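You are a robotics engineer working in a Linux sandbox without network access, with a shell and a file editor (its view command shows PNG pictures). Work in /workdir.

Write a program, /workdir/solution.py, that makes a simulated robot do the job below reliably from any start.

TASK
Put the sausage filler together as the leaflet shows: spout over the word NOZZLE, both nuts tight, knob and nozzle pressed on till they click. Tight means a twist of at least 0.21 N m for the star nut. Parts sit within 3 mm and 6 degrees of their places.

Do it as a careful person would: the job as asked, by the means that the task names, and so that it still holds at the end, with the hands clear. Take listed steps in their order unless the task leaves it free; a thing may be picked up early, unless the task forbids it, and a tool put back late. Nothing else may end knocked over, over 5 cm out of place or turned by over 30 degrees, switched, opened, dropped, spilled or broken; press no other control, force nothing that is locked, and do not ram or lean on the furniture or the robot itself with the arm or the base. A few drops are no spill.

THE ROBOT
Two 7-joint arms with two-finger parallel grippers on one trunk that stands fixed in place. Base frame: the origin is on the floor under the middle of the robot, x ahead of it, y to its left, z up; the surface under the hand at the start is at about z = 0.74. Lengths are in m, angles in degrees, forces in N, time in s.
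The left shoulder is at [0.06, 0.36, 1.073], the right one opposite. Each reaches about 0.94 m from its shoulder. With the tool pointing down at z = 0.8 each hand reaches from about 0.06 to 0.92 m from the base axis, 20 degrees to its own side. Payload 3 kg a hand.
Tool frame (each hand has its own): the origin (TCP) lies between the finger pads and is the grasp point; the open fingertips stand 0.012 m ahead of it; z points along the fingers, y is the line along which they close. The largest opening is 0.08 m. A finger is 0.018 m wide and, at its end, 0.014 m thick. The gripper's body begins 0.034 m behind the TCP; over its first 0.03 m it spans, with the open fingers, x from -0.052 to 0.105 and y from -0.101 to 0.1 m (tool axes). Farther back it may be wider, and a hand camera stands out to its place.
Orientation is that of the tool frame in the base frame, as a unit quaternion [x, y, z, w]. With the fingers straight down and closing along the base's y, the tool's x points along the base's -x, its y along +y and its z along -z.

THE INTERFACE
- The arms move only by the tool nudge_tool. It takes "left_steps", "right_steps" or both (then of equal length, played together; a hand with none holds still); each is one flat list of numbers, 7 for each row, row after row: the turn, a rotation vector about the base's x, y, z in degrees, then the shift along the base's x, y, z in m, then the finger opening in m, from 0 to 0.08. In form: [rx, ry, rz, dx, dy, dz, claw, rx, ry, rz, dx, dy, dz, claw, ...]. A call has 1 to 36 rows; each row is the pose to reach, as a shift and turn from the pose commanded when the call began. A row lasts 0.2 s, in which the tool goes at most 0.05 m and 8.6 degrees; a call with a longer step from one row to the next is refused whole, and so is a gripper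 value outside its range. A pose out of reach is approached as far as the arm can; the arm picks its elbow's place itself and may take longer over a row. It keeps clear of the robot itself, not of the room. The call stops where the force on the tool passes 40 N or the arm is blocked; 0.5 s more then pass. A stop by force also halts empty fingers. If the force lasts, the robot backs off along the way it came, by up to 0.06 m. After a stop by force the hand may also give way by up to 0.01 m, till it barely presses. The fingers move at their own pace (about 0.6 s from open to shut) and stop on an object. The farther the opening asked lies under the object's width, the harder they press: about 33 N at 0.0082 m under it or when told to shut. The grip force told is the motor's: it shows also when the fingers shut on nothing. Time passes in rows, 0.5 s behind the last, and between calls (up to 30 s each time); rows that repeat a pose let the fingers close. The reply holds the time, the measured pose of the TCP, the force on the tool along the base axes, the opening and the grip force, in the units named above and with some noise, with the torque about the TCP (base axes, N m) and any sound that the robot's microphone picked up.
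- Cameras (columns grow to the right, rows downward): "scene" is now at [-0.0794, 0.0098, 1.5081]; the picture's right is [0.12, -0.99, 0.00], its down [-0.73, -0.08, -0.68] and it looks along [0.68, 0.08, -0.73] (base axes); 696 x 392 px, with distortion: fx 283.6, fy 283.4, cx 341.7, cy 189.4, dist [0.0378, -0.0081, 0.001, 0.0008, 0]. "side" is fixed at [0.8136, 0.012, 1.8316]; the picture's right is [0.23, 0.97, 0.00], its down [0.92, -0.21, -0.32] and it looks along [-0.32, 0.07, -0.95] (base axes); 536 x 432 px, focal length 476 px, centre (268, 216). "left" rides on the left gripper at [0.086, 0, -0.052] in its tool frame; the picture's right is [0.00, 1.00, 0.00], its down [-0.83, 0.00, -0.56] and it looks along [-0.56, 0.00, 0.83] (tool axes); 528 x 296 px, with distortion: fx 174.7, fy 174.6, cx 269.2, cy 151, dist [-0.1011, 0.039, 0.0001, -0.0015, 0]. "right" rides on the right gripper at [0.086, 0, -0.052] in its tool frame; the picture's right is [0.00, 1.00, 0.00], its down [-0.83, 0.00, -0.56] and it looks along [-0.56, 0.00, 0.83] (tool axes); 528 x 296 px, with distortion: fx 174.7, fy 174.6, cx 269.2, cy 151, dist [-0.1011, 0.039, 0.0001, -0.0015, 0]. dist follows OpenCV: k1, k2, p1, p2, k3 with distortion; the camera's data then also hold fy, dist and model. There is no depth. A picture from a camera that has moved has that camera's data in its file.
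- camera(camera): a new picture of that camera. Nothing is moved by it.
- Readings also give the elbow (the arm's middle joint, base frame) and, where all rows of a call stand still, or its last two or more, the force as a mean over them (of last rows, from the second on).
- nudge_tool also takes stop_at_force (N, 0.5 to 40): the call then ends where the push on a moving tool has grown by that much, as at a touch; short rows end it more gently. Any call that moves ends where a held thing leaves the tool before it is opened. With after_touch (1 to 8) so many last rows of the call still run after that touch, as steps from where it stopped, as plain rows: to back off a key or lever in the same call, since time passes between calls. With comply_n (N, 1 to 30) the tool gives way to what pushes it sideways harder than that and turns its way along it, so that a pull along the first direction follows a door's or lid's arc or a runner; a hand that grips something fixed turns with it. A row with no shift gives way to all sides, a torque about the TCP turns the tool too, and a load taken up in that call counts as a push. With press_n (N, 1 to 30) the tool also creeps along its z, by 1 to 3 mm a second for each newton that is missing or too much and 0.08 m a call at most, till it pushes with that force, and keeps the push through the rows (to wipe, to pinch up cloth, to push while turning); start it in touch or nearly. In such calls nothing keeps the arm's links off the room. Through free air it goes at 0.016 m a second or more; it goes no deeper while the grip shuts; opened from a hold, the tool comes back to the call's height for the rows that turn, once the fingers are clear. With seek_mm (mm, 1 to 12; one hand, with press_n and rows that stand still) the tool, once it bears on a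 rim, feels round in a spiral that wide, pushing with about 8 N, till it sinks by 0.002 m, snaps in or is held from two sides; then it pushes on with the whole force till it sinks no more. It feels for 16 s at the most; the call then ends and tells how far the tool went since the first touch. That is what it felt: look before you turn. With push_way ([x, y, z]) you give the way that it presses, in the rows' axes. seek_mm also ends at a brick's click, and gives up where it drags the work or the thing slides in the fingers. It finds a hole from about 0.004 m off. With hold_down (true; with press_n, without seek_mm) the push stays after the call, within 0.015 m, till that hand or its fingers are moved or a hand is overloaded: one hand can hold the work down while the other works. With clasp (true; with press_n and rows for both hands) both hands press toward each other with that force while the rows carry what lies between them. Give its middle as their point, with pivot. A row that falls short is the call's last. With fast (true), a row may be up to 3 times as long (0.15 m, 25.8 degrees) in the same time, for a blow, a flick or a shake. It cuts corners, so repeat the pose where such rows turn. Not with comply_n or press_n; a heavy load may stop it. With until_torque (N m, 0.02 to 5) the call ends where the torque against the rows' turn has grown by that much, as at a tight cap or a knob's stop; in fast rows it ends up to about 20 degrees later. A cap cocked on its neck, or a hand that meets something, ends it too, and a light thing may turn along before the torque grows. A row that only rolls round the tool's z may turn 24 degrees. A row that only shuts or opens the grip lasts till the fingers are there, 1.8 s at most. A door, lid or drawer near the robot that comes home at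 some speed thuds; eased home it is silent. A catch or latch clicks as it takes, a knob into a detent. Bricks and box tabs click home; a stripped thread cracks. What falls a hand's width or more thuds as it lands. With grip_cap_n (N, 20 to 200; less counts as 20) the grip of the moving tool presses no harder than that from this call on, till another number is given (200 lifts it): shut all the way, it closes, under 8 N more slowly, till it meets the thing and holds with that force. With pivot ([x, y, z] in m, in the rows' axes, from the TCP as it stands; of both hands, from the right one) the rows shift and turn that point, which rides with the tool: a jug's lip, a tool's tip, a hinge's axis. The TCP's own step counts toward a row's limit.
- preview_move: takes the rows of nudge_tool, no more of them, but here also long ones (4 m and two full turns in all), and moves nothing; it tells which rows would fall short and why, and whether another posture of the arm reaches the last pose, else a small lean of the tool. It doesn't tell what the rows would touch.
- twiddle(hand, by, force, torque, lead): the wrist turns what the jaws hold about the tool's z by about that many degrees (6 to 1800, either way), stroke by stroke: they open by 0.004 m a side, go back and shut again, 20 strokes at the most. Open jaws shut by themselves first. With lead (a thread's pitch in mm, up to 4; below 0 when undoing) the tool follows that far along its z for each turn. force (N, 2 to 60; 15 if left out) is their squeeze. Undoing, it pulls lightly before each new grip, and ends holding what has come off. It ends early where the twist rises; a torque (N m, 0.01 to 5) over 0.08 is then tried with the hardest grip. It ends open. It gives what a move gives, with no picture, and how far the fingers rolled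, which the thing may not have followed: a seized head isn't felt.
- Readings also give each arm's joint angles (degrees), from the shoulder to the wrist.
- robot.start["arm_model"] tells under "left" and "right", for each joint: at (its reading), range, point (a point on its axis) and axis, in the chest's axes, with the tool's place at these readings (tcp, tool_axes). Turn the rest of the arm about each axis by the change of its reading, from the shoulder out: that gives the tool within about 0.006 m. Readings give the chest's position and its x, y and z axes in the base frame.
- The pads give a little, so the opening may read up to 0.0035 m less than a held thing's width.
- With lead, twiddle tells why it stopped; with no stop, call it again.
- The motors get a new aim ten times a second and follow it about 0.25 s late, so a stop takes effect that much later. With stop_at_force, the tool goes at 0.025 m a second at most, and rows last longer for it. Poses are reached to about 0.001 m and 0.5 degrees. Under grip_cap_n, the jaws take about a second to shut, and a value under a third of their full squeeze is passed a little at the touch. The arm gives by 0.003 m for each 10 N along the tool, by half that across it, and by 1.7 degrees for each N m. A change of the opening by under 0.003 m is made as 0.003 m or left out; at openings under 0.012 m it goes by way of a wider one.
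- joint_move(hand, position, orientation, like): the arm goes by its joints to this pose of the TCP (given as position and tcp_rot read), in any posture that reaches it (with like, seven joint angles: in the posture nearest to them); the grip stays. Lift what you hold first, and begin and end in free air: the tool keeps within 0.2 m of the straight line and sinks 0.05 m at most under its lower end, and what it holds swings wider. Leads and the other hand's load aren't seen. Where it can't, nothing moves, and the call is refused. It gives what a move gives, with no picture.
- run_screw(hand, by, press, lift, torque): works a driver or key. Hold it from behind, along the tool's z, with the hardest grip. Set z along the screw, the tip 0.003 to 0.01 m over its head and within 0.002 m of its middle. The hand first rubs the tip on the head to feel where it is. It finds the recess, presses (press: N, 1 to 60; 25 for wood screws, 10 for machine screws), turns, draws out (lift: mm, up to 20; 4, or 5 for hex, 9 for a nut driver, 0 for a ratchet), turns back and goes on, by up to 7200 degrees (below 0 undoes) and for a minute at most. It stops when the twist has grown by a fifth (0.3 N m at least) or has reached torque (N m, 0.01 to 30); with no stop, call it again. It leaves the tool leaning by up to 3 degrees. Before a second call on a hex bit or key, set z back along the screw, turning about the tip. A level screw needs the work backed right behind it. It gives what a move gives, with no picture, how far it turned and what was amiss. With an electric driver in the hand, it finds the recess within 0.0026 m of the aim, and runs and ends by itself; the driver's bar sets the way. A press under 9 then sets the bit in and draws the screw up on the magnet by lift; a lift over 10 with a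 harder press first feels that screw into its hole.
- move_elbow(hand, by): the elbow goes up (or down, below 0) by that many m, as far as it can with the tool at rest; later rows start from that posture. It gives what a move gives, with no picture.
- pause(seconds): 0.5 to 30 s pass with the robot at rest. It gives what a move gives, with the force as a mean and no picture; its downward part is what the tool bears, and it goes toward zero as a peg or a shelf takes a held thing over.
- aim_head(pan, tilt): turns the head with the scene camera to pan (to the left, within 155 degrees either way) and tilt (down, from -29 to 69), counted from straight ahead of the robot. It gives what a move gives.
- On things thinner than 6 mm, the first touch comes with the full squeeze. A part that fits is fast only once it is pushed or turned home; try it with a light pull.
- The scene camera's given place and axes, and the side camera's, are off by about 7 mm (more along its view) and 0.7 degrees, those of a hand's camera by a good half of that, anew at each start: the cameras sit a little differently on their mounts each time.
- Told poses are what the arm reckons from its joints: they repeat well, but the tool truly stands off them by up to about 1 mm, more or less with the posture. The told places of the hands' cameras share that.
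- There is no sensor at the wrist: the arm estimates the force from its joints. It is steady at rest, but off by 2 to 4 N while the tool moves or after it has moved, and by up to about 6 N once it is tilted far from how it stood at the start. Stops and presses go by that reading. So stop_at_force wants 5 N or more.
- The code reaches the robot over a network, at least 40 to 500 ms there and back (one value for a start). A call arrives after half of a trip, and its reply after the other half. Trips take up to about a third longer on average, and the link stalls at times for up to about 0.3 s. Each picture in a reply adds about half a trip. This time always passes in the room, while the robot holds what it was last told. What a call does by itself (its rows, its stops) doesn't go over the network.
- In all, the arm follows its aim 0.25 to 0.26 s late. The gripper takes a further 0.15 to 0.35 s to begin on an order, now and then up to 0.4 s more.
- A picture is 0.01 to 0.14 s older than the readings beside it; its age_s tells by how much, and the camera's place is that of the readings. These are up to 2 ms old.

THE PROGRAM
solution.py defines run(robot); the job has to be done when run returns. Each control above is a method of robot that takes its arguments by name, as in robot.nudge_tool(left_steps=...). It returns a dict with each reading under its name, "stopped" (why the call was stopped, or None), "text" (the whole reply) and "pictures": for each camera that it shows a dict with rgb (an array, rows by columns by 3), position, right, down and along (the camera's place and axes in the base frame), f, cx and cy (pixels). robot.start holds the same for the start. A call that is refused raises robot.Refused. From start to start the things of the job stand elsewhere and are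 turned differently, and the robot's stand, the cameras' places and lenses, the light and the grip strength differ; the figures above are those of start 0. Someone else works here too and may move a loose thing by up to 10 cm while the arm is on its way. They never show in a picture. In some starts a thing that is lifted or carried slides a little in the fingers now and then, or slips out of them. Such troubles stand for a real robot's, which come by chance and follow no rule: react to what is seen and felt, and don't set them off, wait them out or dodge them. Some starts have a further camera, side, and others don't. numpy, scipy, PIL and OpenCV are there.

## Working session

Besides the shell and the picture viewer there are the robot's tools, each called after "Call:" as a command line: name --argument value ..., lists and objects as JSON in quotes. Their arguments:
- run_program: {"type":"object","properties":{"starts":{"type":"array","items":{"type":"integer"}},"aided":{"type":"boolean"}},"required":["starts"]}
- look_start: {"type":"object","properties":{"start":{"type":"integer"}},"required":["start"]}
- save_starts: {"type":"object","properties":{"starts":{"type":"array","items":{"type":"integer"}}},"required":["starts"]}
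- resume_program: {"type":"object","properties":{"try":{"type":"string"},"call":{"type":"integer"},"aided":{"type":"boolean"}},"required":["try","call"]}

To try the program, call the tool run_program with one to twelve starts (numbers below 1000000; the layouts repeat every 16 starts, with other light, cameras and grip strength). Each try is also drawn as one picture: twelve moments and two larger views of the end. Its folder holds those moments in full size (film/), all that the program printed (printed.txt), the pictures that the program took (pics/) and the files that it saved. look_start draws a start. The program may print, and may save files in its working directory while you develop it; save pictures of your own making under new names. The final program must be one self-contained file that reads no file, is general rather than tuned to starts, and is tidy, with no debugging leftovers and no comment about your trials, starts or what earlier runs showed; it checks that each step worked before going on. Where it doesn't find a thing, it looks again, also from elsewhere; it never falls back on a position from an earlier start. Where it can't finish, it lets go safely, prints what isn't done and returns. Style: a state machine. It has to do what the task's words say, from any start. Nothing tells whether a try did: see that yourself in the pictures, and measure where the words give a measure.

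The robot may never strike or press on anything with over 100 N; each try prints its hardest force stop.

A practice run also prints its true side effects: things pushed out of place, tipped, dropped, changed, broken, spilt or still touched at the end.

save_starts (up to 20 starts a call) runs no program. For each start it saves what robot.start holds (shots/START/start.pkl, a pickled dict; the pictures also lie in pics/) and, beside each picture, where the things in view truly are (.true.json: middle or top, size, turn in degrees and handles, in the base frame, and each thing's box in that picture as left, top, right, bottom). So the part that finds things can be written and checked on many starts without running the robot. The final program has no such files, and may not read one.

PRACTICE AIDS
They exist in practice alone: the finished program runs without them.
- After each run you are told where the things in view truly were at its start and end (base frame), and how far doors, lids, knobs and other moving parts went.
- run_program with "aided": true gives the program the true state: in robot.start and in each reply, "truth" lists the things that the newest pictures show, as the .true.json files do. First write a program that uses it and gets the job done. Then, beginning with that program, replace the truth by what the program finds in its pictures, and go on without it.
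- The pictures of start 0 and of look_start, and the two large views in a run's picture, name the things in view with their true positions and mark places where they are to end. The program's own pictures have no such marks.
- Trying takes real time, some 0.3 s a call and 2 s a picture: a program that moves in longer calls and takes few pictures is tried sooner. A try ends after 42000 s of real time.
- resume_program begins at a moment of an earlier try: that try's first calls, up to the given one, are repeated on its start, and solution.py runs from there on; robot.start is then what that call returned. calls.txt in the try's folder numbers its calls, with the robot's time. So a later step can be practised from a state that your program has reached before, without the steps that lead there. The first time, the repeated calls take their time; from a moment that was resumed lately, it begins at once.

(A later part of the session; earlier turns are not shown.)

```bash
cd /workdir && cat src/30_scene.py src/35_find.py && cat devlog.py build.sh
```

```text
# ---------------------------------------------------------------- room to move

def box(x0, x1, y0, y1, z0, z1):
    """A box from its bounds in mm, as the pose of its middle and its half extents."""
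    return at_mm((x0 + x1) / 2, (y0 + y1) / 2, (z0 + z1) / 2), np.abs([x1 - x0, y1 - y0, z1 - z0]) * MM / 2


def drum(radius, z0, z1, frame=np.eye(4)):
    """A cylinder along the frame's z, in mm. It serves wherever a box does."""
    return frame @ at_mm(0, 0, (z0 + z1) / 2), np.array([radius, abs(z1 - z0) / 2]) * MM


def placed(t, boxes):
    return [(t @ middle, half) for middle, half in boxes]


def gap(points, boxes):
    """The least distance from the points to the boxes, below zero inside them; 0.05 at the most."""
    least = 0.05
    for middle, half in boxes:
        out = np.abs((points - middle[:3, 3]) @ middle[:3, :3])
        out = (out if len(half) == 3 else np.c_[np.hypot(out[:, 0], out[:, 1]), out[:, 2]]) - half
        far = out.max(1)
        near = far < least
        if near.any():
            least = min(least, np.min(np.linalg.norm(np.maximum(out[near], 0), axis=1) + np.minimum(far[near], 0)))
    return least


def wires(boxes):
    """Points along the boxes' edges."""
    return np.vstack([apply(middle, BOX_EDGES * half if len(half) == 3 else DRUM_EDGES * half[[0, 0, 1]])
                      for middle, half in boxes])


BOX_EDGES = np.unique([np.roll([s, a, b], k) for k in range(3) for a in (-1, 1) for b in (-1, 1)
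                       for s in np.linspace(-1, 1, 7)], axis=0)
DRUM_EDGES = np.array([level(a) + EZ * z for a in range(0, 360, 20) for z in (-1, 0, 1)])
FINGERTIP = 12 * MM
FINGER_BOXES = [(-9, 9, 0, 15, -5, 12), (-10, 10, 0, 22, -14, -5), (-11, 11, 0, 27, -42, -14)]
HAND_BOXES = [box(-17, 17, -102, 102, -46, -34.5), box(-26, 26, -102, 102, -92, -44), box(-32, 32, -102, 102, -105, -88),
              box(-52, 0, -16, 16, -92, -45), box(74, 107, -14, 14, -92, -49), box(0, 100, -14, 14, -110, -72),
              box(-45, 45, -90, 90, -150, -100)]
WRIST_BOXES = [drum(46, -295, -100), box(0, 88, -45, 45, -262, -158)]
FOREARM_BOXES = [drum(53, -50, 95, at_mm(0, 0, 0, turn(EX, -90))), drum(42, 95, 130, at_mm(0, 0, 0, turn(EX, -90))),
                 box(-42, 42, 40, 122, 0, 180), drum(58, 180, 330)]
LEAFLET_FACE = (at_mm(-96.5, 0, 0, turn(EY, 20)) @ at_mm(15, 0, 141), np.array([15, 210, 141]) * MM)


class Thing:
    """A part or a fixture, where it was last seen."""

    def __init__(self, kind, place):
        self.kind, self.shape, self.pose = kind, SHAPES[kind], place
        self.sure, self.held = True, False
        self.failed = []

    @property
    def middle(self):
        return apply(self.pose, self.shape.middle)

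    @property
    def tilt(self):
        return angle(self.pose[:3, 2], EZ)

    @property
    def square(self):
        """Whether it stands or lies as it does on a level floor."""
        return self.tilt < 1 or abs(self.tilt - LYING.get(self.kind, 0)) < 0.5


def resting(kind, tilt, yaw, where=(0.0, 0.0, 0.0)):
    """The part at this tilt toward this heading, with its middle over the point and its lowest spot level with it."""
    shape = SHAPES[kind]
    rotation = turn(EZ, yaw) @ turn(EY, tilt) @ turn(EZ, 180 if tilt else 0)
    foot = np.r_[(rotation @ shape.middle)[:2], (shape.points @ rotation[2]).min()]
    return pose(np.asarray(where) - foot, rotation)


def robot_side_up(part):
    """The part's pose; for the barrel, which is the same either way round, the one that is easiest to stand up."""
    axis = part.pose[:3, 2]
    if part.kind == "barrel" and axis @ (EZ - 0.3 * EX) < 0:
        return part.pose @ pose(EZ * part.shape.high[2], turn(EX, 180))
    return part.pose


class Scene:
    """What is known of the work place."""

    def __init__(self, board, leaflet, stand):
        self.board, self.stand = board, Thing("stand", stand)
        self.fixtures, self.loose, self.fitted = [Thing("leaflet", leaflet)], [], [self.stand]
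        self.floors = placed(board, [box(-160, 160, -430, 430, -50, 0), box(-900, 900, -900, 900, -200, -12)])
        self.walls = placed(leaflet, [LEAFLET_FACE])
        self.board_top = board[2, 3]
        self.table_top = self.board_top + SHAPES["board"].low[2]
        self.bounds = board[:3, 3] - [0.26, 0.6, 0], board[:3, 3] + [0.34, 0.6, 0]

    def within_board(self, points):
        """How far the points lie within the board's edge, seen from above."""
        return np.min(SHAPES["board"].high[:2] - np.abs(apply(inverse(self.board), points)[..., :2]), -1)

    def others(self, *without):
        return [(thing.shape, thing.pose) for thing in self.fixtures + self.fitted + self.loose
                if thing.pose is not None and not thing.held and thing not in without]

    def cloud(self, *without):
        return np.vstack([apply(place, shape.cloud) for shape, place in self.others(*without)])

    def grounded(self, kind, place):
        """The pose of a part that stands upright or lies at length, set on the floor under it."""
        middle, tilt = apply(place, SHAPES[kind].middle), angle(place[:3, 2], EZ)
        floor = self.board_top if self.within_board(middle) > 0 else self.table_top
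        if abs(tilt - LYING.get(kind, -90)) < 4:
            lying = resting(kind, LYING[kind], heading(place[:3, 2]), (*middle[:2], floor))
            return lying if np.linalg.norm(apply(lying, SHAPES[kind].middle) - middle) < 3.5 * MM else place
        floors = [floor] + ([self.board_top + SHAPES[f"{kind} rests"].high[2]] if f"{kind} rests" in SHAPES else [])
        rise = min(np.array(floors) - place[2, 3], key=abs)
        return raised(place, rise) if tilt < 1 and abs(rise) < 3.5 * MM else place

    def rests(self, thing):
        """Whether the thing's pose is one near the board, rather than one in the air."""
        return apply(thing.pose, thing.shape.cloud)[:, 2].min() < self.board_top + 0.02

    def loose_top(self, *without):
        """The height of the tallest loose part. The hands cross above it, wherever it may stand by now."""
        return max([self.board_top] + [apply(thing.pose, thing.shape.cloud)[:, 2].max() for thing in self.loose
                                       if thing.pose is not None and thing not in without])

    def base(self, step):
        return next(thing for thing in self.fitted if thing.kind == step.base)

    def seat(self, step):
        return self.base(step).pose @ step.seat

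    def move_stand(self, place):
        change = place @ inverse(self.stand.pose)
        for thing in self.fitted:
            thing.pose = rigid(change @ thing.pose)

    def after(self, steps, parts):
        """The scene as it will be once these parts are fitted."""
        later = copy.copy(self)
        later.loose, later.fitted = [thing for thing in self.loose if thing not in parts], list(self.fitted)
        for step in steps:
            later.fitted.append(Thing(step.kind, later.seat(step)))
        return later


# ---------------------------------------------------------------- finding things

SURE = 0.32


def likeness(kind, tones):
    looks = LOOKS[kind]
    return 1 / (1 + np.sum(((tones - looks.tone) / looks.spread) ** 2, -1) / 3) ** 2


def colour_match(kind, place, views, others, unseen):
    """From 0 to 1: how well the part's visible faces have its colour; `unseen` where none is visible."""
    shape, matches = SHAPES[kind], []
    points, normals = apply(place, shape.painted[:, :3]), shape.painted[:, 3:] @ place[:3, :3].T
    for view in views:
        facing = points[np.sum(normals * unit(view.eye - points), 1) > 0.3]
        facing = facing[::len(facing) // 80 + 1]
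        facing = facing[view.sees(facing, [*others, (shape, place)])]
        if len(facing) > 5:
            matches.append(likeness(kind, view.tones(facing)).mean())
    return float(np.mean(matches)) if matches else unseen


def merit(kind, place, views, others, unseen=0.0):
    """How well the part at this place explains the views, by its edges and its colour."""
    return agreement(SHAPES[kind], place, views, others) * math.sqrt(colour_match(kind, place, views, others, unseen))


def nearest(views, point, count):
    showing = [view for view in views if view.sees(point[None])[0] and view.shows(view.project(point[None]), 12)[0]]
    return sorted(showing, key=lambda view: np.linalg.norm(view.eye - point))[:count]


class Mosaic:
    """Views laid together on level planes: what lies at a plane's height shows sharp in it."""
    CELL, LAYER = 2.5 * MM, 6 * MM

    def __init__(self, views, low, high):
        self.views, self.low, self.planes = views, np.array(low[:2]), {}
        self.grid = np.dstack(np.meshgrid(*(np.arange(low[k], high[k], self.CELL) for k in (0, 1)), indexing="ij"))

    def plane(self, height):
        """The median tones at this height, and the mean edges as (cos, sin) of twice their normal's heading."""
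        key = round(height / self.LAYER)
        if key not in self.planes:
            stack = np.full((len(self.views), *self.grid.shape[:2], 3), np.nan, np.float32)
            edges, count = np.zeros(self.grid.shape, np.float32), np.zeros(self.grid.shape[:2], np.float32)
            for layer, view in zip(stack, self.views):
                window = tuple(slice(*np.maximum((view.eye[k] + np.array([-0.42, 0.42]) - self.low[k]) / self.CELL, 0)
                                     .astype(int)) for k in (0, 1))
                if self.grid[window].size == 0:
                    continue
                points = np.insert(self.grid[window], 2, key * self.LAYER, 2)
                seen = (sample(view.clear, view.project(points)) > 0.99) & (unit(view.eye - points)[..., 2] > 0.6)
                seen = cv2.erode(np.uint8(seen), np.ones((3, 3))) > 0
                tones = view.tones(points)
                gx, gy = (cv2.Sobel(tones, cv2.CV_32F, dx, 1 - dx) * np.float32([1, 2, 2]) / 8 for dx in (0, 1))
                field = np.dstack([np.sum(gx * gx - gy * gy, 2), np.sum(2 * gx * gy, 2)])
                strength = np.linalg.norm(field, axis=2, keepdims=True) ** 0.5 + 1e-6
                edges[window] += field / strength / (strength + EDGE) * seen[..., None]
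                count[window] += seen
                layer[window][seen] = tones[seen]
            stack.sort(0)
            middle = [np.take_along_axis(stack, (k // 2)[None, ..., None].astype(int), 0)[0] for k in (count - 1, count)]
            edges = cv2.GaussianBlur(edges / (count[..., None] + 0.5), (0, 0), 0.8)
            self.planes[key] = np.nan_to_num(np.mean(middle, 0), nan=9.0), edges
        return self.planes[key]

    def cells(self, points):
        """The points as OpenCV's (column, row)."""
        return np.round((points[:, :2] - self.low) / self.CELL).astype(np.int32)[:, ::-1]

    def covered(self, others):
        taken = np.zeros(self.grid.shape[:2], np.uint8)
        for shape, place in others:
            cv2.fillConvexPoly(taken, cv2.convexHull(self.cells(apply(place, shape.cloud))), 1)
        return taken > 0

    def response(self, kind, place):
        """For each cell, how well the part's outline and colour from above match with its origin moved there."""
        shape = SHAPES[kind]
        points, tangents, _ = shape.contour(apply(inverse(place), apply(place, shape.middle) + EZ), 160)
        points, tangents = apply(place, points), tangents @ place[:3, :3].T
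        height = np.percentile(points[:, 2], 60)
        keep = (np.abs(points[:, 2] - height) < 12 * MM) & (np.abs(tangents[:, 2]) < 0.8)
        half = int(np.abs(apply(place, shape.cloud)[:, :2]).max() / self.CELL) + 2
        outline, face = np.zeros((2 * half + 1, 2 * half + 1, 2), np.float32), np.zeros((2 * half + 1,) * 2, np.float32)
        twice = 2 * np.arctan2(tangents[keep, 1], tangents[keep, 0])
        np.add.at(outline, tuple(np.round(points[keep, :2] / self.CELL).astype(int).T + half),
                  -np.c_[np.cos(twice), np.sin(twice)] / keep.sum())
        skin = np.round(apply(place, shape.painted[:, :3])[:, 1::-1] / self.CELL).astype(np.int32) + half
        cv2.fillConvexPoly(face, cv2.convexHull(skin), 1)
        tones, edges = self.plane(height)
        along = sum(cv2.filter2D(edges[..., k], -1, outline[..., k], borderType=cv2.BORDER_CONSTANT) for k in (0, 1))
        return along * np.sqrt(np.maximum(cv2.filter2D(np.float32(likeness(kind, tones)), -1, face / face.sum()), 0))


def candidates(kind, mosaic, scene, others, tilt, count):
    """The likeliest places of a part that rests at this tilt."""
    on_board = scene.within_board(np.insert(mosaic.grid, 2, 0, 2))
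    floors = [(scene.board_top, on_board > -12 * MM), (scene.table_top, on_board < 8 * MM)]
    if f"{kind} rests" in SHAPES:
        floors.append((scene.board_top + SHAPES[f"{kind} rests"].high[2], on_board > 0))
    period = PERIOD.get(kind, 1.0) % 360 + 1e-3 if tilt in (0, 180) else 360.0
    step = float(np.clip(0.45 / SHAPES[kind].radius, 7.5, 30))
    free = ~mosaic.covered(others)
    best, which, places = np.zeros(free.shape, np.float32), np.zeros(free.shape, int), []
    for height, possible in floors:
        for yaw in np.linspace(0, period, max(round(period / step), 1), endpoint=False):
            places.append(resting(kind, tilt, yaw, (0, 0, height)))
            score = mosaic.response(kind, places[-1]) * (possible & free)
            which[score > best] = len(places) - 1
            best = np.maximum(best, score)
    peaks = np.argwhere((best >= cv2.dilate(best, np.ones((9, 9)))) & (best > 0.03))
    peaks = sorted(map(tuple, peaks), key=lambda cell: -best[cell])[:count]
    return [shifted(places[which[cell]], np.r_[mosaic.grid[cell], 0]) for cell in peaks]


def spout_turn(place, views, others):
    """By how much the head has to be turned about its axis for its spout to lie on the spout's gleam."""
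    skin = SHAPES["spout"].skin[SHAPES["spout"].skin[:, 0] < -40 * MM]

    def gleam(degrees):
        head = spun(place, degrees)
        points, normals = apply(head, skin[:, :3]), skin[:, 3:] @ head[:3, :3].T
        total, count = 0.0, 15 * len(views)
        for view in views:
            ray = unit(points - view.eye)
            shown = points[(np.sum(normals * ray, 1) < -0.1) & view.sees(points, others)
                           & in_sight(points + ray * 0.09, view.eye, [(SHAPES["bowl"], head)])]
            strength = view.edge(*view.normals(shown, head[:3, 0]))
            total, count = total + np.sum(strength / (strength + EDGE)), count + len(shown)
        return total / count

    return max(range(-180, 180, 4), key=gleam)


def settle(kind, guess, views, others):
    """The part's place near the guess and its merit. It is taken as upright unless a tilt fits clearly better."""
    shape = SHAPES[kind]
    views = nearest(views, apply(guess, shape.middle), 5)
    if kind == "head":
        guess = fit(shape, guess, views, leeway(4 * MM, 4), others, (4, 3, 2), 120)
        guess = spun(guess, spout_turn(guess, views, others))
    loose = fit(shape, guess, views, leeway(4 * MM, 12), others, most=120)
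    score = merit(kind, loose, views, others)
    if angle(loose[:3, 2], EZ) < 12:
        upright = turned(loose, swing(loose[:3, 2], EZ), apply(loose, shape.middle))
        upright = fit(shape, upright, views, leeway(3 * MM, [0.05, 0.05, 8]), others, (2, 1.5, 1.2), 120)
        upright_score = merit(kind, upright, views, others)
        if upright_score > 0.93 * score:
            return upright, upright_score
    return loose, score


def toppled(kind, near, views, scene, others):
    """The likeliest places of a small part that lies toppled at about this point."""
    within = scene.within_board(near)
    floors = [scene.board_top] * bool(within > -12 * MM) + [scene.table_top] * bool(within < 12 * MM)
    guesses = [resting(kind, tilt, yaw, (*near[:2], floor)) for floor in floors for tilt in LOOKS[kind].rests[1:]
               for yaw in range(0, 72 if tilt == 180 else 360, 20)]
    return search(SHAPES[kind], guesses, nearest(views, near, 4), lattice((10 * MM, 2 * MM), (10 * MM, 2 * MM), (0, 1)),
                  others, 60)[:5]


def find(kind, mosaic, scene, others):
    """The best place of one such part in the mosaic and its merit."""
    first, *rests = LOOKS[kind].rests

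    def settled(guesses):
        return sorted((settle(kind, guess, mosaic.views, others) for guess in guesses), key=lambda found: -found[1])

    found = settled(candidates(kind, mosaic, scene, others, first, 4))
    if rests and not (found and found[0][1] > SURE):
        if SHAPES[kind].radius < 0.04:
            for place, _ in found[:3]:
                found += settled(toppled(kind, apply(place, SHAPES[kind].middle), mosaic.views, scene, others))
        else:
            for tilt in rests:
                found += settled(candidates(kind, mosaic, scene, others, tilt, 3))
    return max(found, key=lambda found: found[1], default=(None, 0.0))



# ---- development logging
import pickle, traceback, time as _time, sys as _sys
np.set_printoptions(precision=4, suppress=True, linewidth=170)
T0=_time.time(); LOG=[]; LOGF=open('log.txt','w'); JOB=[None]; JF=open('joints.txt','w',buffering=1)
def note(*a):
    print(*a,file=LOGF); LOGF.flush()
def mm(v): return np.round(np.asarray(v)*1e3,1)
def show(p): return 'None' if p is None else f"{mm(p[:3,3])} ax{np.round(p[:3,2],3)} yaw{heading(p[:3,0]):.1f}"
_call=Rig.call
def _logged(self,tool,**kw):
    r=_call(self,tool,**kw)
    self.n=getattr(self,'n',0)+1
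    if r.get('truth'): self.truth=r['truth']
    side='left' if ('left_steps' in kw or kw.get('hand')=='left' or kw.get('camera')=='left') else 'right'
    if tool=='camera':
        c=kw['camera']; arm=getattr(self,c,None); j=JOB[0]
        things=[(t.kind,None if t.pose is None else t.pose.copy(),w) for w,g in (('fix',j.scene.fixtures),('fit',j.scene.fitted),('loose',j.scene.loose)) for t in g] if j and j.scene else []
        if LOG: LOG[-1].setdefault('after',things)
        LOG.append(dict(n=self.n,side=c,pic=r['pictures'][c],tool=arm and arm.pose,opening=arm and arm.opening,mount=arm and arm.mount,grey=arm and arm.grey,truth=r.get('truth'),things=things,held=j and j.load and (j.load.part.kind,j.load.held.copy())))
        note(f'#{self.n} camera {c} [{len(LOG)-1}]')
    else:
        std=('time','left_','right_','chest','head pan','left joints','right joints','truth')
        extra=' | '.join(l for l in r['text'].split('\n') if not l.startswith(std+('stops so far',))).replace('; the commanded pose now lies on the row\'s line, as far along as the tool got','').replace('the force on the tool changed by as much as was asked','TOUCH')
        o=' '.join(f'{k}={round(v,2) if isinstance(v,float) else v}' for k,v in kw.items() if not k.endswith('steps') and k not in('hand','push_way'))
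        note(f"#{self.n} t{r.get('time'):.0f} {tool[:3]} {side[0]} {o or ''} p{mm(r.get(side+'_position'))} F{r.get(side+'_contact_force')} w{r.get(side+'_width')} {extra[:300]}")
        print(self.n,side[0],np.round(r.get(side+'_position'),3),np.round(r.get(side+'_joint angles')).astype(int),np.round(r.get(side+'_elbow'),2),file=JF)
    return r
Rig.call=_logged
NAMES={'head':'outlet head','ring':'sealing ring','barrel':'filler barrel','plunger':'plunger','bar':'cross bar','bush':'guide bush','nut':'star nut','knob':'plunger knob','nozzle':'filling nozzle','stand':'filler stand'}
def terr(j,t):
    T=[x for x in getattr(j.rig,'truth',[]) if x['name']==NAMES.get(t.kind)]
    if not T or t.pose is None: return ''
    x=min(T,key=lambda x:np.linalg.norm(np.array(x['centre'])-t.middle)); return f"err{np.round((t.middle-x['centre'])*1e3)} tilt{t.tilt:.0f}/{x['tilt']}"+(f" tyaw{x['yaw']+90}" if t.kind in('head','stand') else '')
def _wrap(cls,name,after):
    f=getattr(cls,name)
    def g(self,*a,**k):
        r=f(self,*a,**k); after(self,r,*a); return r
    setattr(cls,name,g)
def _state(name):
    f=getattr(Job,name)
    def g(self):
        if name not in ('plan',): note(f'== {name.upper()} step{self.done} {self.part.kind if self.part else ""}'+(f' {self.choice.arm.side} direct={self.choice.direct} cost{self.choice.cost:.1f} room{self.choice.room*1e3:.0f} lean{angle((self.part.pose@self.choice.grasp.pose)[:3,2],-EZ):.0f} w{self.choice.grasp.width*1e3:.0f}' if name=='pick' else ''))
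        if name=='plan':
            SNAP[self.rig.n]=snap(self)
            note(f'== PLAN step{self.done} after call {self.rig.n}'); print('wall',self.done,round(_time.time()-T0),'cpu',round(_time.process_time()),file=JF)
        try: return f(self)
        except (Setback,self.rig.robot.Refused) as e: note('!! SETBACK',e); raise
    setattr(Job,name,g)
SNAP={}
def snap(j):
    s=j.scene; return dict(done=j.done,board=s.board,arms=[(a.mount,a.grey,a.offset,a.claw) for a in j.arms],things=[(t.kind,None if t.pose is None else t.pose.copy(),w,t.sure) for w,g in (('fix',s.fixtures),('fit',s.fitted),('loose',s.loose)) for t in g])
for _s in State:
    if _s is not State.END: _state(_s.name.lower())
SCORES=[]
def _spy(name):
    f=globals()[name]
    def g(*a,**k):
        r=f(*a,**k); SCORES.append((name[0],r)); return r
    globals()[name]=g
_spy('merit'); _spy('agreement')
def last(c): return next((round(float(v),2) for n,v in SCORES[::-1] if n==c),None)
_wrap(Worker,'follow',lambda j,r,p,v,l: note('  follow',p.kind,[round(float(v),2) for n,v in SCORES[-2:]],show(p.pose),terr(j,p)))
_wrap(Worker,'look_closely',lambda j,r,p: note('  closely',p.kind,r,last('m'),show(p.pose),terr(j,p)))
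_wrap(Worker,'see_load',lambda j,r,v: note(f'  load {r:.2f}',show(j.load.held),terr(j,j.load.part)))
_wrap(Worker,'track_stand',lambda j,r,v: note('  stand',r,[round(float(v),2) for n,v in SCORES[-2:]],show(j.scene.stand.pose),terr(j,j.scene.stand)))
_wrap(Worker,'notice_changes',lambda j,r,v,p: [note('  doubt',t.kind,terr(j,t)) for t in j.scene.loose if not t.sure])
_wrap(Worker,'take_stock',lambda j,r,*a: [note('  stock',t.kind,t.sure,show(t.pose)) for t in r.fitted+r.fixtures+r.loose])
_wrap(Job,'see_seat',lambda j,r,v: note('  base',show(j.scene.base(j.step).pose)))
_wrap(Job,'way_left',lambda j,r,p: j.step.kind=='nut' and not j.load or note(f'  left {r*1e3:.1f}',mm((inverse(j.scene.seat(j.step))@p)[:2,3])))
_wrap(Job,'check',lambda j,r: note('  check',r.name,terr(j,j.part)))
_wrap(Job,'locate',lambda j,r,s,p,v: note(f'  locate {p.kind} {r[1]:.2f} off',show(inverse(j.scene.seat(s))@r[0]),len(v)))
_wrap(Job,'see_nut',lambda j,r,a,n: note(f'  nut gap {r[0]*1e3:.1f} spin {r[1]%72:.0f}'))
RESUME=None
def run(robot):
    j=JOB[0]=Job(robot); j.rig.n=0
    if RESUME:
        R=RESUME; g={w:[] for w in('fix','fit','loose')}
        for k,p,w,s in R['things']: t=Thing(k,None if p is None else np.array(p)); t.sure=s; g[w].append(t)
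        sc=Scene(np.array(R['board']),g['fix'][0].pose,g['fit'][0].pose); sc.fixtures,sc.fitted,sc.loose,sc.stand=g['fix'],g['fit'],g['loose'],g['fit'][0]
        for a,(m,gr,o,c) in zip(j.arms,R['arms']): a.mount,a.grey,a.offset,a.claw=np.array(m),np.array(gr),np.array(o),c
        j.done=R['done']
        def sv(): j.scene=sc; return State.PLAN
        j.survey=sv
    try: j.run()
    except Exception: note(traceback.format_exc()); print(traceback.format_exc()[-600:])
    finally: pickle.dump(LOG,open('log.pkl','wb')); pickle.dump(SNAP,open('snap.pkl','wb'))
#!/bin/bash
# build.sh [run_folder call] : library + logging (+ resume state) -> solution.py
cd /workdir; cat src/[0-9]*.py devlog.py > solution.py
if [ -n "$2" ]; then python3 - "$1" "$2" >> solution.py <<'P'
import pickle,sys,glob,numpy as np
S=pickle.load(open(glob.glob(f'/workdir/runs/{sys.argv[1]}*/snap.pkl')[0],'rb'))[int(sys.argv[2])]
def c(x):
    if isinstance(x,np.ndarray): return x.tolist()
    if isinstance(x,(list,tuple)): return [c(y) for y in x]
    if isinstance(x,dict): return {k:c(v) for k,v in x.items()}
    return x.item() if isinstance(x,np.generic) else x
print('RESUME=',c(S))
P
fi
python3 -c "import ast;ast.parse(open('solution.py').read())"
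```

```bash
cd /workdir && cat src/00_head.py src/15_parts.py && sed -n 1,206p src/20_view.py && cat sm.py lg.sh see.py ed.py
```

```text
"""Assembles the sausage filler with two arms, guided by the hand cameras and by touch.

Lengths are in metres and angles in degrees; a pose is a 4 x 4 matrix in the base frame.
Every part has its own frame: the origin in the middle of its foot, z along its axis.
"""
import copy
import itertools
import math
from collections import Counter, namedtuple
from enum import Enum, auto

import cv2
import numpy as np
from scipy.spatial import cKDTree
from scipy.spatial.transform import Rotation

MM = 0.001
EX, EY, EZ = np.eye(3)


# ---------------------------------------------------------------- geometry

def unit(v):
    v = np.asarray(v, float)
    return v / np.maximum(np.linalg.norm(v, axis=-1, keepdims=True), 1e-12)


def turn(axis, degrees):
    return Rotation.from_rotvec(unit(axis) * math.radians(degrees)).as_matrix()


def rotvec(matrix):
    return Rotation.from_matrix(matrix).as_rotvec()


def pose(position=(0, 0, 0), rotation=None):
    out = np.eye(4)
    out[:3, 3] = position
    if rotation is not None:
        out[:3, :3] = rotation
    return out


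def rigid(t):
    """The pose without the rounding errors that its rotation has gathered."""
    return pose(t[:3, 3], Rotation.from_matrix(t[:3, :3]).as_matrix())


def inverse(t):
    return pose(-t[:3, :3].T @ t[:3, 3], t[:3, :3].T)


def apply(t, points):
    return np.asarray(points, float) @ t[:3, :3].T + t[:3, 3]


def shifted(t, shift):
    return pose(t[:3, 3] + shift, t[:3, :3])


def raised(t, by):
    return shifted(t, EZ * by)


def turned(t, rotation, about):
    return pose(about + rotation @ (t[:3, 3] - about), rotation @ t[:3, :3])


def spun(t, degrees):
    """The pose turned about its own z."""
    return t @ pose(rotation=turn(EZ, degrees))


def angle(a, b):
    return math.degrees(math.acos(np.clip(unit(a) @ unit(b), -1, 1)))


def swing(a, b):
    """The shortest rotation that takes direction a to direction b."""
    axis = np.cross(a, b)
    if np.linalg.norm(axis) < 1e-9:
        axis = np.cross(a, EX if abs(unit(a)[0]) < 0.9 else EY)
    return turn(axis, angle(a, b))


def frame_of(y, z):
    return np.array([np.cross(y, z), y, z]).T


def heading(v):
    return math.degrees(math.atan2(v[1], v[0]))


def level(degrees):
    return np.array([math.cos(math.radians(degrees)), math.sin(math.radians(degrees)), 0.0])


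def wrap(degrees, period=360.0):
    return (degrees + period / 2) % period - period / 2


def flat(v):
    return math.hypot(v[0], v[1])


def lobes(count, depth):
    a = np.linspace(-np.pi, np.pi, 60, endpoint=False)
    r = 1 - depth * (1 - np.cos(count * a)) / 2
    return np.c_[r * np.cos(a), r * np.sin(a)]


ROD_Y = 55.0
PLATE_TOP = 14 * MM
BOWL = Lathe([(0, 0), (28, 0), (28, 29), (34.2, 32.4), (34.5, 47), (32.6, 47), (30.5, 42), (30.5, 33.5),
              (22.2, 33.5), (22.2, 31), (7.6, 13), (0, 13)], paint=True)
SPOUT = Lathe([(6, 27), (10, 27), (10, 38), (8.5, 38), (8.5, 55.5), (6, 55.5)], frame=at_mm(0, 0, 18.5, turn(EY, -90)))
SHAPES = {
    "stand": Shape([Lathe(ring(0, 54.8, 3, 14.3), rounded(55, 90, 14), paint=True),
                    Lathe(ring(29.8, 35.2, 14, 19))]
                   + [Lathe(ring(0, 3.9, 20, 188), frame=at_mm(0, y)) for y in (-ROD_Y, ROD_Y)], 3 * MM),
    "head": Shape([BOWL, SPOUT], 2 * MM),
    "bowl": Shape([BOWL], 4 * MM),
    "spout": Shape([SPOUT]),
    "ring": Shape([Lathe(ring(22.6, 30, 0, 5))], 2 * MM),
    "barrel": Shape([Lathe(ring(26.7, 29.9, 0, 105))], 3 * MM),
    "plunger": Shape([Lathe(ring(0, 26, 0.5, 15), paint=True), Lathe(ring(0, 4.9, 15, 167))], 2 * MM),
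    "bar": Shape([Lathe(ring(0, 18, 0, 12), rounded(18, 70, 7))]
                 + [Lathe(ring(0, r, 11.9, 12), frame=at_mm(0, y), solid=False)
                    for y, r in ((-ROD_Y, 5), (0, 10.5), (ROD_Y, 5))], 2 * MM),
    "bush": Shape([Lathe([(5.4, 0), (9.7, 0), (9.9, 10), (14, 10), (14, 20), (5.4, 20)])], 1.2 * MM),
    "nut": Shape([Lathe([(0, 8), (14.5, 8), (16.7, 10), (16.7, 20.3), (15, 22), (0, 22)], lobes(5, 0.18), paint=True),
                  Lathe(ring(4, 8, 0, 8))], 1.2 * MM),
    "knob": Shape([Lathe([(5, 0), (12, 0), (12, 7), (20.3, 14.5), (22, 18.5), (22, 22.5), (20.5, 25.8), (17, 28), (11, 29.5), (0, 30), (0, 15),
                          (5, 15)])]),
    "nozzle": Shape([Lathe([(9.2, 0), (13, 0), (13, 19.4), (8.3, 43), (6.8, 85.2), (5.1, 85.2), (6, 43), (9.2, 20)])]),
    "holder": Shape([Lathe(ring(13.4, 20.7, 0, 12))]),
    "ring rests": Shape([Lathe(ring(0, 35, 0, 8), rounded(35, 3, 0.5), at_mm(0, y)) for y in (-12, 12)], 2 * MM),
    "bar rests": Shape([Lathe(ring(0, 32, 0, 14), rounded(32, 3, 0.5), at_mm(0, y)) for y in (-42, 42)], 2 * MM),
    "board": Shape([Lathe(ring(0, 160, -12, 0), rounded(160, 430, 14))], 8 * MM),
    "leaflet": Shape([Lathe(ring(0, 100, -210, 210), [(0.965, -0.88), (0, 1.77), (-0.965, -0.88)],
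                            at_mm(0, 0, 88, turn(EX, 90)))], 8 * MM),
}

# How each loose part looks: its tone (see tones_of), the tone's spread, and the tilts at which it can rest.
Looks = namedtuple("Looks", "tone spread rests")
LOOKS = {
    "stand": Looks((-0.2, 0.85, -0.03), (0.4, 0.3, 0.15), (0,)),
    "bar": Looks((-0.28, 0.74, 0.0), (0.35, 0.2, 0.12), (0,)),
    "ring": Looks((-0.08, 0.57, -0.57), (0.3, 0.14, 0.17), (0,)),
    "head": Looks((0.0, 0.05, -0.06), (0.4, 0.08, 0.1), (0, 85, 180)),
    "barrel": Looks((-0.6, 0.06, -0.07), (0.4, 0.14, 0.17), (0, 90)),
    "plunger": Looks((0.3, 0.06, -0.11), (0.25, 0.08, 0.11), (0, 98)),
    "nozzle": Looks((0.45, 0.05, -0.09), (0.22, 0.08, 0.09), (95, 105, 0)),
    "holder": Looks((-0.15, 0.02, 0.0), (0.35, 0.07, 0.07), (0,)),
    "knob": Looks((0.0, 0.28, -0.39), (0.3, 0.1, 0.14), (0, 60, 130, 180)),
    "bush": Looks((-0.23, 0.25, -0.82), (0.5, 0.13, 0.33), (0, 65, 90, 180)),
    "nut": Looks((-0.6, 0.08, -0.04), (0.35, 0.15, 0.16), (0, 60, 90, 180)),
}
LYING = {"barrel": 90.0, "nozzle": 95.5}
PERIOD = {"head": 360.0, "bar": 180.0, "nut": 72.0}


# ---------------------------------------------------------------- pictures

def sample(image, uv):
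    shape = uv.shape[:-1]
    if uv.size == 0:
        return np.zeros(shape + image.shape[2:], np.float32)
    uv = uv.reshape(-1, 2).astype(np.float32)
    pad = -len(uv) % 256
    grid = np.vstack([uv, np.zeros((pad, 2), np.float32)]).reshape(-1, 256, 2)
    out = cv2.remap(image, grid, None, cv2.INTER_LINEAR, borderMode=cv2.BORDER_CONSTANT)
    return out.reshape(len(uv) + pad, -1)[:len(uv)].reshape(shape + image.shape[2:])


def tones_of(rgb):
    """Colours as log brightness, log red to green and log blue to green."""
    r, g, b = np.moveaxis(np.float32(rgb) + 8, -1, 0)
    return np.log(np.stack([(r + g + b) / 3, r / g, b / g], -1))


class View:
    """One picture with its camera, and the hand that carried it, if any."""

    def __init__(self, picture, mount=None, opening=None, grey=(0.0, 0.0, 0.0)):
        self.rgb = np.ascontiguousarray(picture["rgb"][..., :3])
        self.size = np.array(self.rgb.shape[1::-1])
        self.told_focal = np.array([picture["f"], picture.get("fy", picture["f"])], float)
        self.centre = np.array([picture["cx"], picture["cy"]], float) - 0.5
        self.dist = np.array(picture.get("dist", np.zeros(5)), float)
        u, _, vt = np.linalg.svd(np.array([picture["right"], picture["down"], picture["along"]], float).T)
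        self.told = pose(picture["position"], u @ vt)
        self.opening, self.grey = opening, np.array(grey, np.float32)
        self.tool = None if opening is None else self.told @ inverse(CAMERA)
        self.carried = []
        self._tensor = self._clear = None
        self.remount(np.zeros(7) if mount is None else mount)

    def remount(self, mount):
        """Corrects the told camera by a shift and a turn in its own axes and a share of its focal length."""
        self.pose = self.told @ pose(mount[:3], Rotation.from_rotvec(mount[3:6]).as_matrix())
        self.focal = self.told_focal * (1 + mount[6])
        self.eye = self.pose[:3, 3]

    def project(self, points):
        p = (points - self.eye) @ self.pose[:3, :3]
        ahead = p[..., 2] > 0.01
        x, y = (np.clip(p[..., k] / np.where(ahead, p[..., 2], 1.0), -3, 3) for k in (0, 1))
        k1, k2, p1, p2, k3 = self.dist
        rr = x * x + y * y
        radial = 1 + rr * (k1 + rr * (k2 + rr * k3))
        uv = np.stack([x * radial + 2 * p1 * x * y + p2 * (rr + 2 * x * x),
                       y * radial + p1 * (rr + 2 * y * y) + 2 * p2 * x * y], -1) * self.focal + self.centre
        uv[~ahead | (rr > 4.5)] = -999.0
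        return uv

    def shows(self, uv, margin=3):
        return np.all((uv > margin) & (uv < self.size - 1 - margin), -1)

    def rays(self, uv):
        """Directions through these pixels, in the camera's own axes, with z = 1."""
        lens = np.array([[self.focal[0], 0, self.centre[0]], [0, self.focal[1], self.centre[1]], [0, 0, 1]])
        xy = cv2.undistortPointsIter(np.asarray(uv, float).reshape(-1, 1, 2), lens, self.dist, None, None,
                                     (cv2.TERM_CRITERIA_COUNT, 30, 0)).reshape(-1, 2)
        return np.c_[xy, np.ones(len(xy))]

    @property
    def tensor(self):
        """The colour gradient's outer product relative to the local brightness, at twice the resolution."""
        if self._tensor is None:
            big = cv2.resize(self.rgb.astype(np.float32), None, fx=2, fy=2, interpolation=cv2.INTER_CUBIC)
            r, g, b = cv2.split(big)
            grey = cv2.GaussianBlur((r + g + b) / 3, (0, 0), 1.1)
            gain = 1 / (cv2.GaussianBlur(grey, (0, 0), 5) + 30)
            out = np.zeros(big.shape, np.float32)
            for channel in (grey, cv2.GaussianBlur(r - b, (0, 0), 1.6) * 0.8,
                            cv2.GaussianBlur(g - (r + b) / 2, (0, 0), 1.6) * 0.8):
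                gx, gy = (cv2.Sobel(channel, cv2.CV_32F, dx, 1 - dx) * gain / 4 for dx in (1, 0))
                out += cv2.merge([gx * gx, gx * gy, gy * gy])
            self._tensor = out
        return self._tensor

    @property
    def clear(self):
        """The picture's pixels that the fingers leave free."""
        if self._clear is None:
            uv = np.dstack(np.meshgrid(*(np.arange(1.5, n, 4) for n in self.size)))
            hidden = self.behind_fingers(apply(self.pose, self.rays(uv))).reshape(uv.shape[:2])
            free = cv2.erode(np.float32(~hidden), np.ones((3, 3)))
            self._clear = cv2.resize(free, tuple(int(n) for n in self.size))
        return self._clear

    def tones(self, points):
        """The tones at these points, less that of the board's grey."""
        return tones_of(sample(self.rgb, self.project(points))) - self.grey

    def edge(self, uv, normal):
        """How strong an edge runs through each pixel across the given normal."""
        j = sample(self.tensor, uv * 2 + 0.5)
        nx, ny = normal[..., 0], normal[..., 1]
        across = j[..., 0] * nx * nx + 2 * j[..., 1] * nx * ny + j[..., 2] * ny * ny
        return np.sqrt(np.maximum(3 * across - 2 * (j[..., 0] + j[..., 2]), 0))

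    def behind_fingers(self, points):
        hidden = np.zeros(len(points), bool)
        if self.tool is None:
            return hidden
        back = inverse(self.tool)
        p, eye = apply(back, points), apply(back, self.eye)
        for side in (1, -1):
            for (y0, z0), (y1, z1), thick, half in FINGER_LINKS:
                along = unit([0, side * (y1 - y0), z1 - z0])
                axes = np.array([EX, np.cross(along, EX), along])
                middle = np.array([0, side * (self.opening / 2 + (y0 + y1) / 2), (z0 + z1) / 2])
                extent = np.array([half, thick / 2, math.hypot(y1 - y0, z1 - z0) / 2])
                a, d = (p - middle) @ axes.T, (eye - p) @ axes.T + 1e-9
                t0, t1 = (-extent - a) / d, (extent - a) / d
                hidden |= np.maximum(np.minimum(t0, t1).max(1), 0) < np.minimum(np.maximum(t0, t1).min(1), 1)
        return hidden

    def sees(self, points, others=()):
        """Which points lie in the picture, hidden neither by the hand and its load nor by the other (shape, pose)s."""
        seen = self.shows(self.project(points)) & ~self.behind_fingers(points)
        seen[seen] = in_sight(points[seen], self.eye, [*self.carried, *others])
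        return seen

    def normals(self, points, tangents):
        uv = self.project(points)
        along = self.project(points + tangents * 1e-4) - uv
        return uv, unit(along[:, ::-1] * [1, -1])

    def match(self, uv, normal, reach):
        """Offsets along the normals to the best edges nearby, and how far each may be trusted."""
        step = 0.5 if reach > 2 else 0.25
        offsets = np.arange(-reach - step, reach + 1.5 * step, step)
        strength = self.edge(uv[:, None] + offsets[:, None] * normal[:, None], normal[:, None])
        left, mid, right = strength[:, :-2], strength[:, 1:-1], strength[:, 2:]
        merit = mid / (mid + EDGE) * ((mid >= left) & (mid > right))
        merit = merit ** 2 * np.exp(-0.5 * (offsets[1:-1] / (0.6 * reach)) ** 2)
        rows, k = np.arange(len(uv)), merit.argmax(1)
        left, mid, right = left[rows, k], mid[rows, k], right[rows, k]
        fine = np.clip((right - left) / np.maximum(2 * (2 * mid - left - right), 1e-9), -0.5, 0.5)
        return offsets[k + 1] + fine * step, (mid / (mid + EDGE)) ** 2 * (merit[rows, k] > 0)


EDGE = 0.05
CAMERA = pose([0.0863, 0.0, -0.052], np.array([EY, unit([-0.827, 0, -0.5622]), unit([-0.5622, 0, 0.827])]).T)
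FINGER_LINKS = [((0.0070, -0.0087), (0.0070, 0.0115), 0.0156, 0.0098),
                ((0.0120, -0.0055), (0.0240, -0.0295), 0.0080, 0.0110),
                ((0.0130, -0.0255), (0.0130, -0.0435), 0.0280, 0.0110)]


def outline_in(view, shape, place, others, most):
    """The part's edges that this view shows: points, pixels, normals and which are silhouette."""
    points, tangents, rim = shape.contour(apply(inverse(place), view.eye), most)
    points, tangents = apply(place, points), tangents @ place[:3, :3].T
    keep = view.sees(points, others) & (np.abs(np.sum(unit(view.eye - points) * tangents, 1)) < 0.97)
    return (points[keep], *view.normals(points[keep], tangents[keep]), rim[keep])


def leeway(shift, degrees, axes=None):
    """The information matrix of a pose known to these spreads along and about the axes."""
    spread = np.r_[np.broadcast_to(shift, 3), np.radians(np.broadcast_to(degrees, 3))]
    frame = np.kron(np.eye(2), np.eye(3) if axes is None else axes)
    return frame @ np.diag(spread ** -2.0) @ frame.T


def fit(shape, guess, views, prior, others=(), reaches=(5, 4, 3, 2, 1.5, 1.2), most=240, pivot=None):
    """Moves the part from the guess till its edges lie on those in the views."""
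    pivot = shape.middle if pivot is None else pivot
    place = guess
    for reach in reaches:
        centre = apply(place, pivot)
        away = np.r_[centre - apply(guess, pivot), rotvec(place[:3, :3] @ guess[:3, :3].T)]
        rows, misses, trusts = [], [], []
        for view in views:
            points, uv, normal, _ = outline_in(view, shape, place, others, most)
            if len(points) < 6:
                continue
            miss, trust = view.match(uv, normal, reach)
            slope = np.stack([np.sum((view.project(points + 1e-4 * e) - uv) * normal, 1) for e in np.eye(3)], 1) * 1e4
            rows.append(np.c_[slope, np.cross(points - centre, slope)])
            misses.append(miss)
            trusts.append(trust)
        if not rows:
            break
        rows, misses, trusts = np.vstack(rows), np.concatenate(misses), np.concatenate(trusts)
        step = np.zeros(6)
        for _ in range(4):
            weight = trusts / (1 + ((misses - rows @ step) / (0.35 * reach)) ** 2) / max(reach / 1.5, 1) ** 2
            step = np.linalg.solve(rows.T * weight @ rows + prior, rows.T * weight @ misses - prior @ away)
        place = shifted(turned(place, Rotation.from_rotvec(step[3:]).as_matrix(), centre), step[:3])
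    return rigid(place)


def agreement(shape, place, views, others=(), most=240):
    """From 0 to 1: how much of the part's visible edge lies on edges in the views."""
    total = count = 0.0
    for view in views:
        points, uv, normal, rim = outline_in(view, shape, place, others, most)
        if len(points):
            miss, trust = view.match(uv, normal, 1.5)
            weight = np.where(rim, 1.0, 0.5)
            total += np.sum(weight * np.sqrt(trust) * np.exp(-0.5 * (miss / 0.8) ** 2))
            count += weight.sum()
    return total / (count + 5)


# sm.py RUN : one compact trace per start
import sys,glob,re
for d in sorted(glob.glob(f'/workdir/runs/{sys.argv[1]}*'),key=lambda d:int(d.split('start')[-1])):
    out=[]; 
    for l in open(d+'/log.txt'):
        m=re.match(r'== (\w+) step(\d+) ?(.*)',l)
        if m:
            s,k,r=m.groups()
            if s=='PICK': w=r.split(); out.append(f"\n  {k}:{w[0]}/{w[1][0]}"+('' if 'True' in w[2] else '/relay')+f" {w[4]}"+('' if w[5]=='lean0' else ' '+w[5]))
            elif s not in('PLAN','AIM','INSERT','CHECK','SURVEY'): out.append(s+(':'+r if s in('SEARCH','DRAG') else ''))
            elif s=='AIM' and out[-1].startswith(('L','AIM','seek')): out.append('AIM')
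        elif l.startswith('!!'): out.append('!!'+l[11:70].strip())
        elif l.startswith('  locate'): w=re.sub(r'[\[\]]',' ',l).split(); out.append(f"L({w[2]} z{w[6]}"+(' '+w[-2] if w[1]=='head' else '')+')')
        elif l.startswith('  nut gap') and '-n' in sys.argv: w=l.split(); out.append(f'{w[2]}/{w[4]}')
        elif 'heard' in l: out.append('<'+re.search(r'heard: ([^|\n]*)',l).group(1).strip()+'>')
        elif 'seek_mm' in l: out.append('seek')
        elif 'out of reach, app' in l: out.append('oor'+l.split()[0])
        elif 'passed its limit' in l: out.append('FORCE'+l.split()[0])
        elif l.startswith('Traceback'): out.append('CRASH')
    s=' '.join(out)
    if '-v' not in sys.argv: s=s.replace('\n  ','| ')
    print(d.split('/')[-1],s)
#!/bin/bash
# lg.sh run from to [all] : compact log between call numbers
f=$(ls -d /workdir/runs/$1*/log.txt | head -1)
awk -v a=$2 -v b=$3 '/^#/{n=substr($1,2)+0} n>=a && n<=b' $f | if [ "$4" = all ]; then cat; else grep -Ev '^#[0-9]+ t[0-9]+ nud . +(stop_at_force=10 )?p\[[^]]*\] F\[[^]]*\] w[0-9.]+ $' | sed -E 's/^#([0-9]+) camera [a-z]+ (\[[0-9]+\])/\2/' | tr '\n' '~' | sed -E 's/(\[[0-9]+\])~ +/\1 /g' | tr '~' '\n'; fi | sed -E 's/ +/ /g; s/\[ /[/g; s/ \]/]/g; s/ax\[-?0\. -?0\. 1\.\] //; s/stop_at_force/sf/; s/stopped in row [0-9]+ \([a-z]+ hand\): //; s/\(the readings are from after the stop\)//' | cut -c1-190
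# see.py run size kind|all idx...  -> tmp/see.png   (kind with '-' prefix: no overlay)
exec(open('/workdir/dev.py').read())
L=load(sys.argv[1]); size=int(sys.argv[2]); kind=sys.argv[3]; ims=[]; bare=kind[0]=='-'; kind=kind.lstrip('-')
for i in map(int,sys.argv[4:]):
    e=L[i]; v=V(e); T=things_of(e); it=[(SHAPES[k],p) for k,p in T if (kind=='all' and k!='leaflet') or k in kind.split(',')]; oth=[(SHAPES[k],p) for k,p in T if not(kind=='all' or k in kind.split(','))]
    if bare:
        uv=np.vstack([v.project(apply(p,s.cloud)) for s,p in it]); uv=uv[v.shows(uv)]; b=np.r_[np.maximum(uv.min(0)-15,0),np.minimum(uv.max(0)+15,v.size)].astype(int) if kind!='all' else np.r_[0,0,v.size]
        ims.append(overlay(v,[],s=size,box=b))
    else: ims.append(overlay(v,it,s=size,others=oth,box=np.r_[0,0,v.size] if kind=='all' else None))
sheet(ims,'/workdir/tmp/see.png')
def sub(p,a,b):
    p='/workdir/src/'+[f for f in __import__('os').listdir('/workdir/src') if f.startswith(p)][0] if p[0].isdigit() else p
    s=open(p).read(); assert s.count(a)>=1,(p,a[:70]); open(p,'w').write(s.replace(a,b))
def redef(p,name,new,indent='    '):
    """replace a whole def (method by default) by new text"""
    import re,os
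    p='/workdir/src/'+[f for f in os.listdir('/workdir/src') if f.startswith(p)][0]; s=open(p).read()
    m=re.search(r'^'+indent+r'def '+name+r'\(.*\n(?:(?:'+indent+r' .*)?\n)*',s,re.M); assert m,name
    old=m.group(0); tail=old[len(old.rstrip('\n')):]
    open(p,'w').write(s[:m.start()]+(new.strip('\n')+tail if new.strip() else '')+s[m.end():])
```

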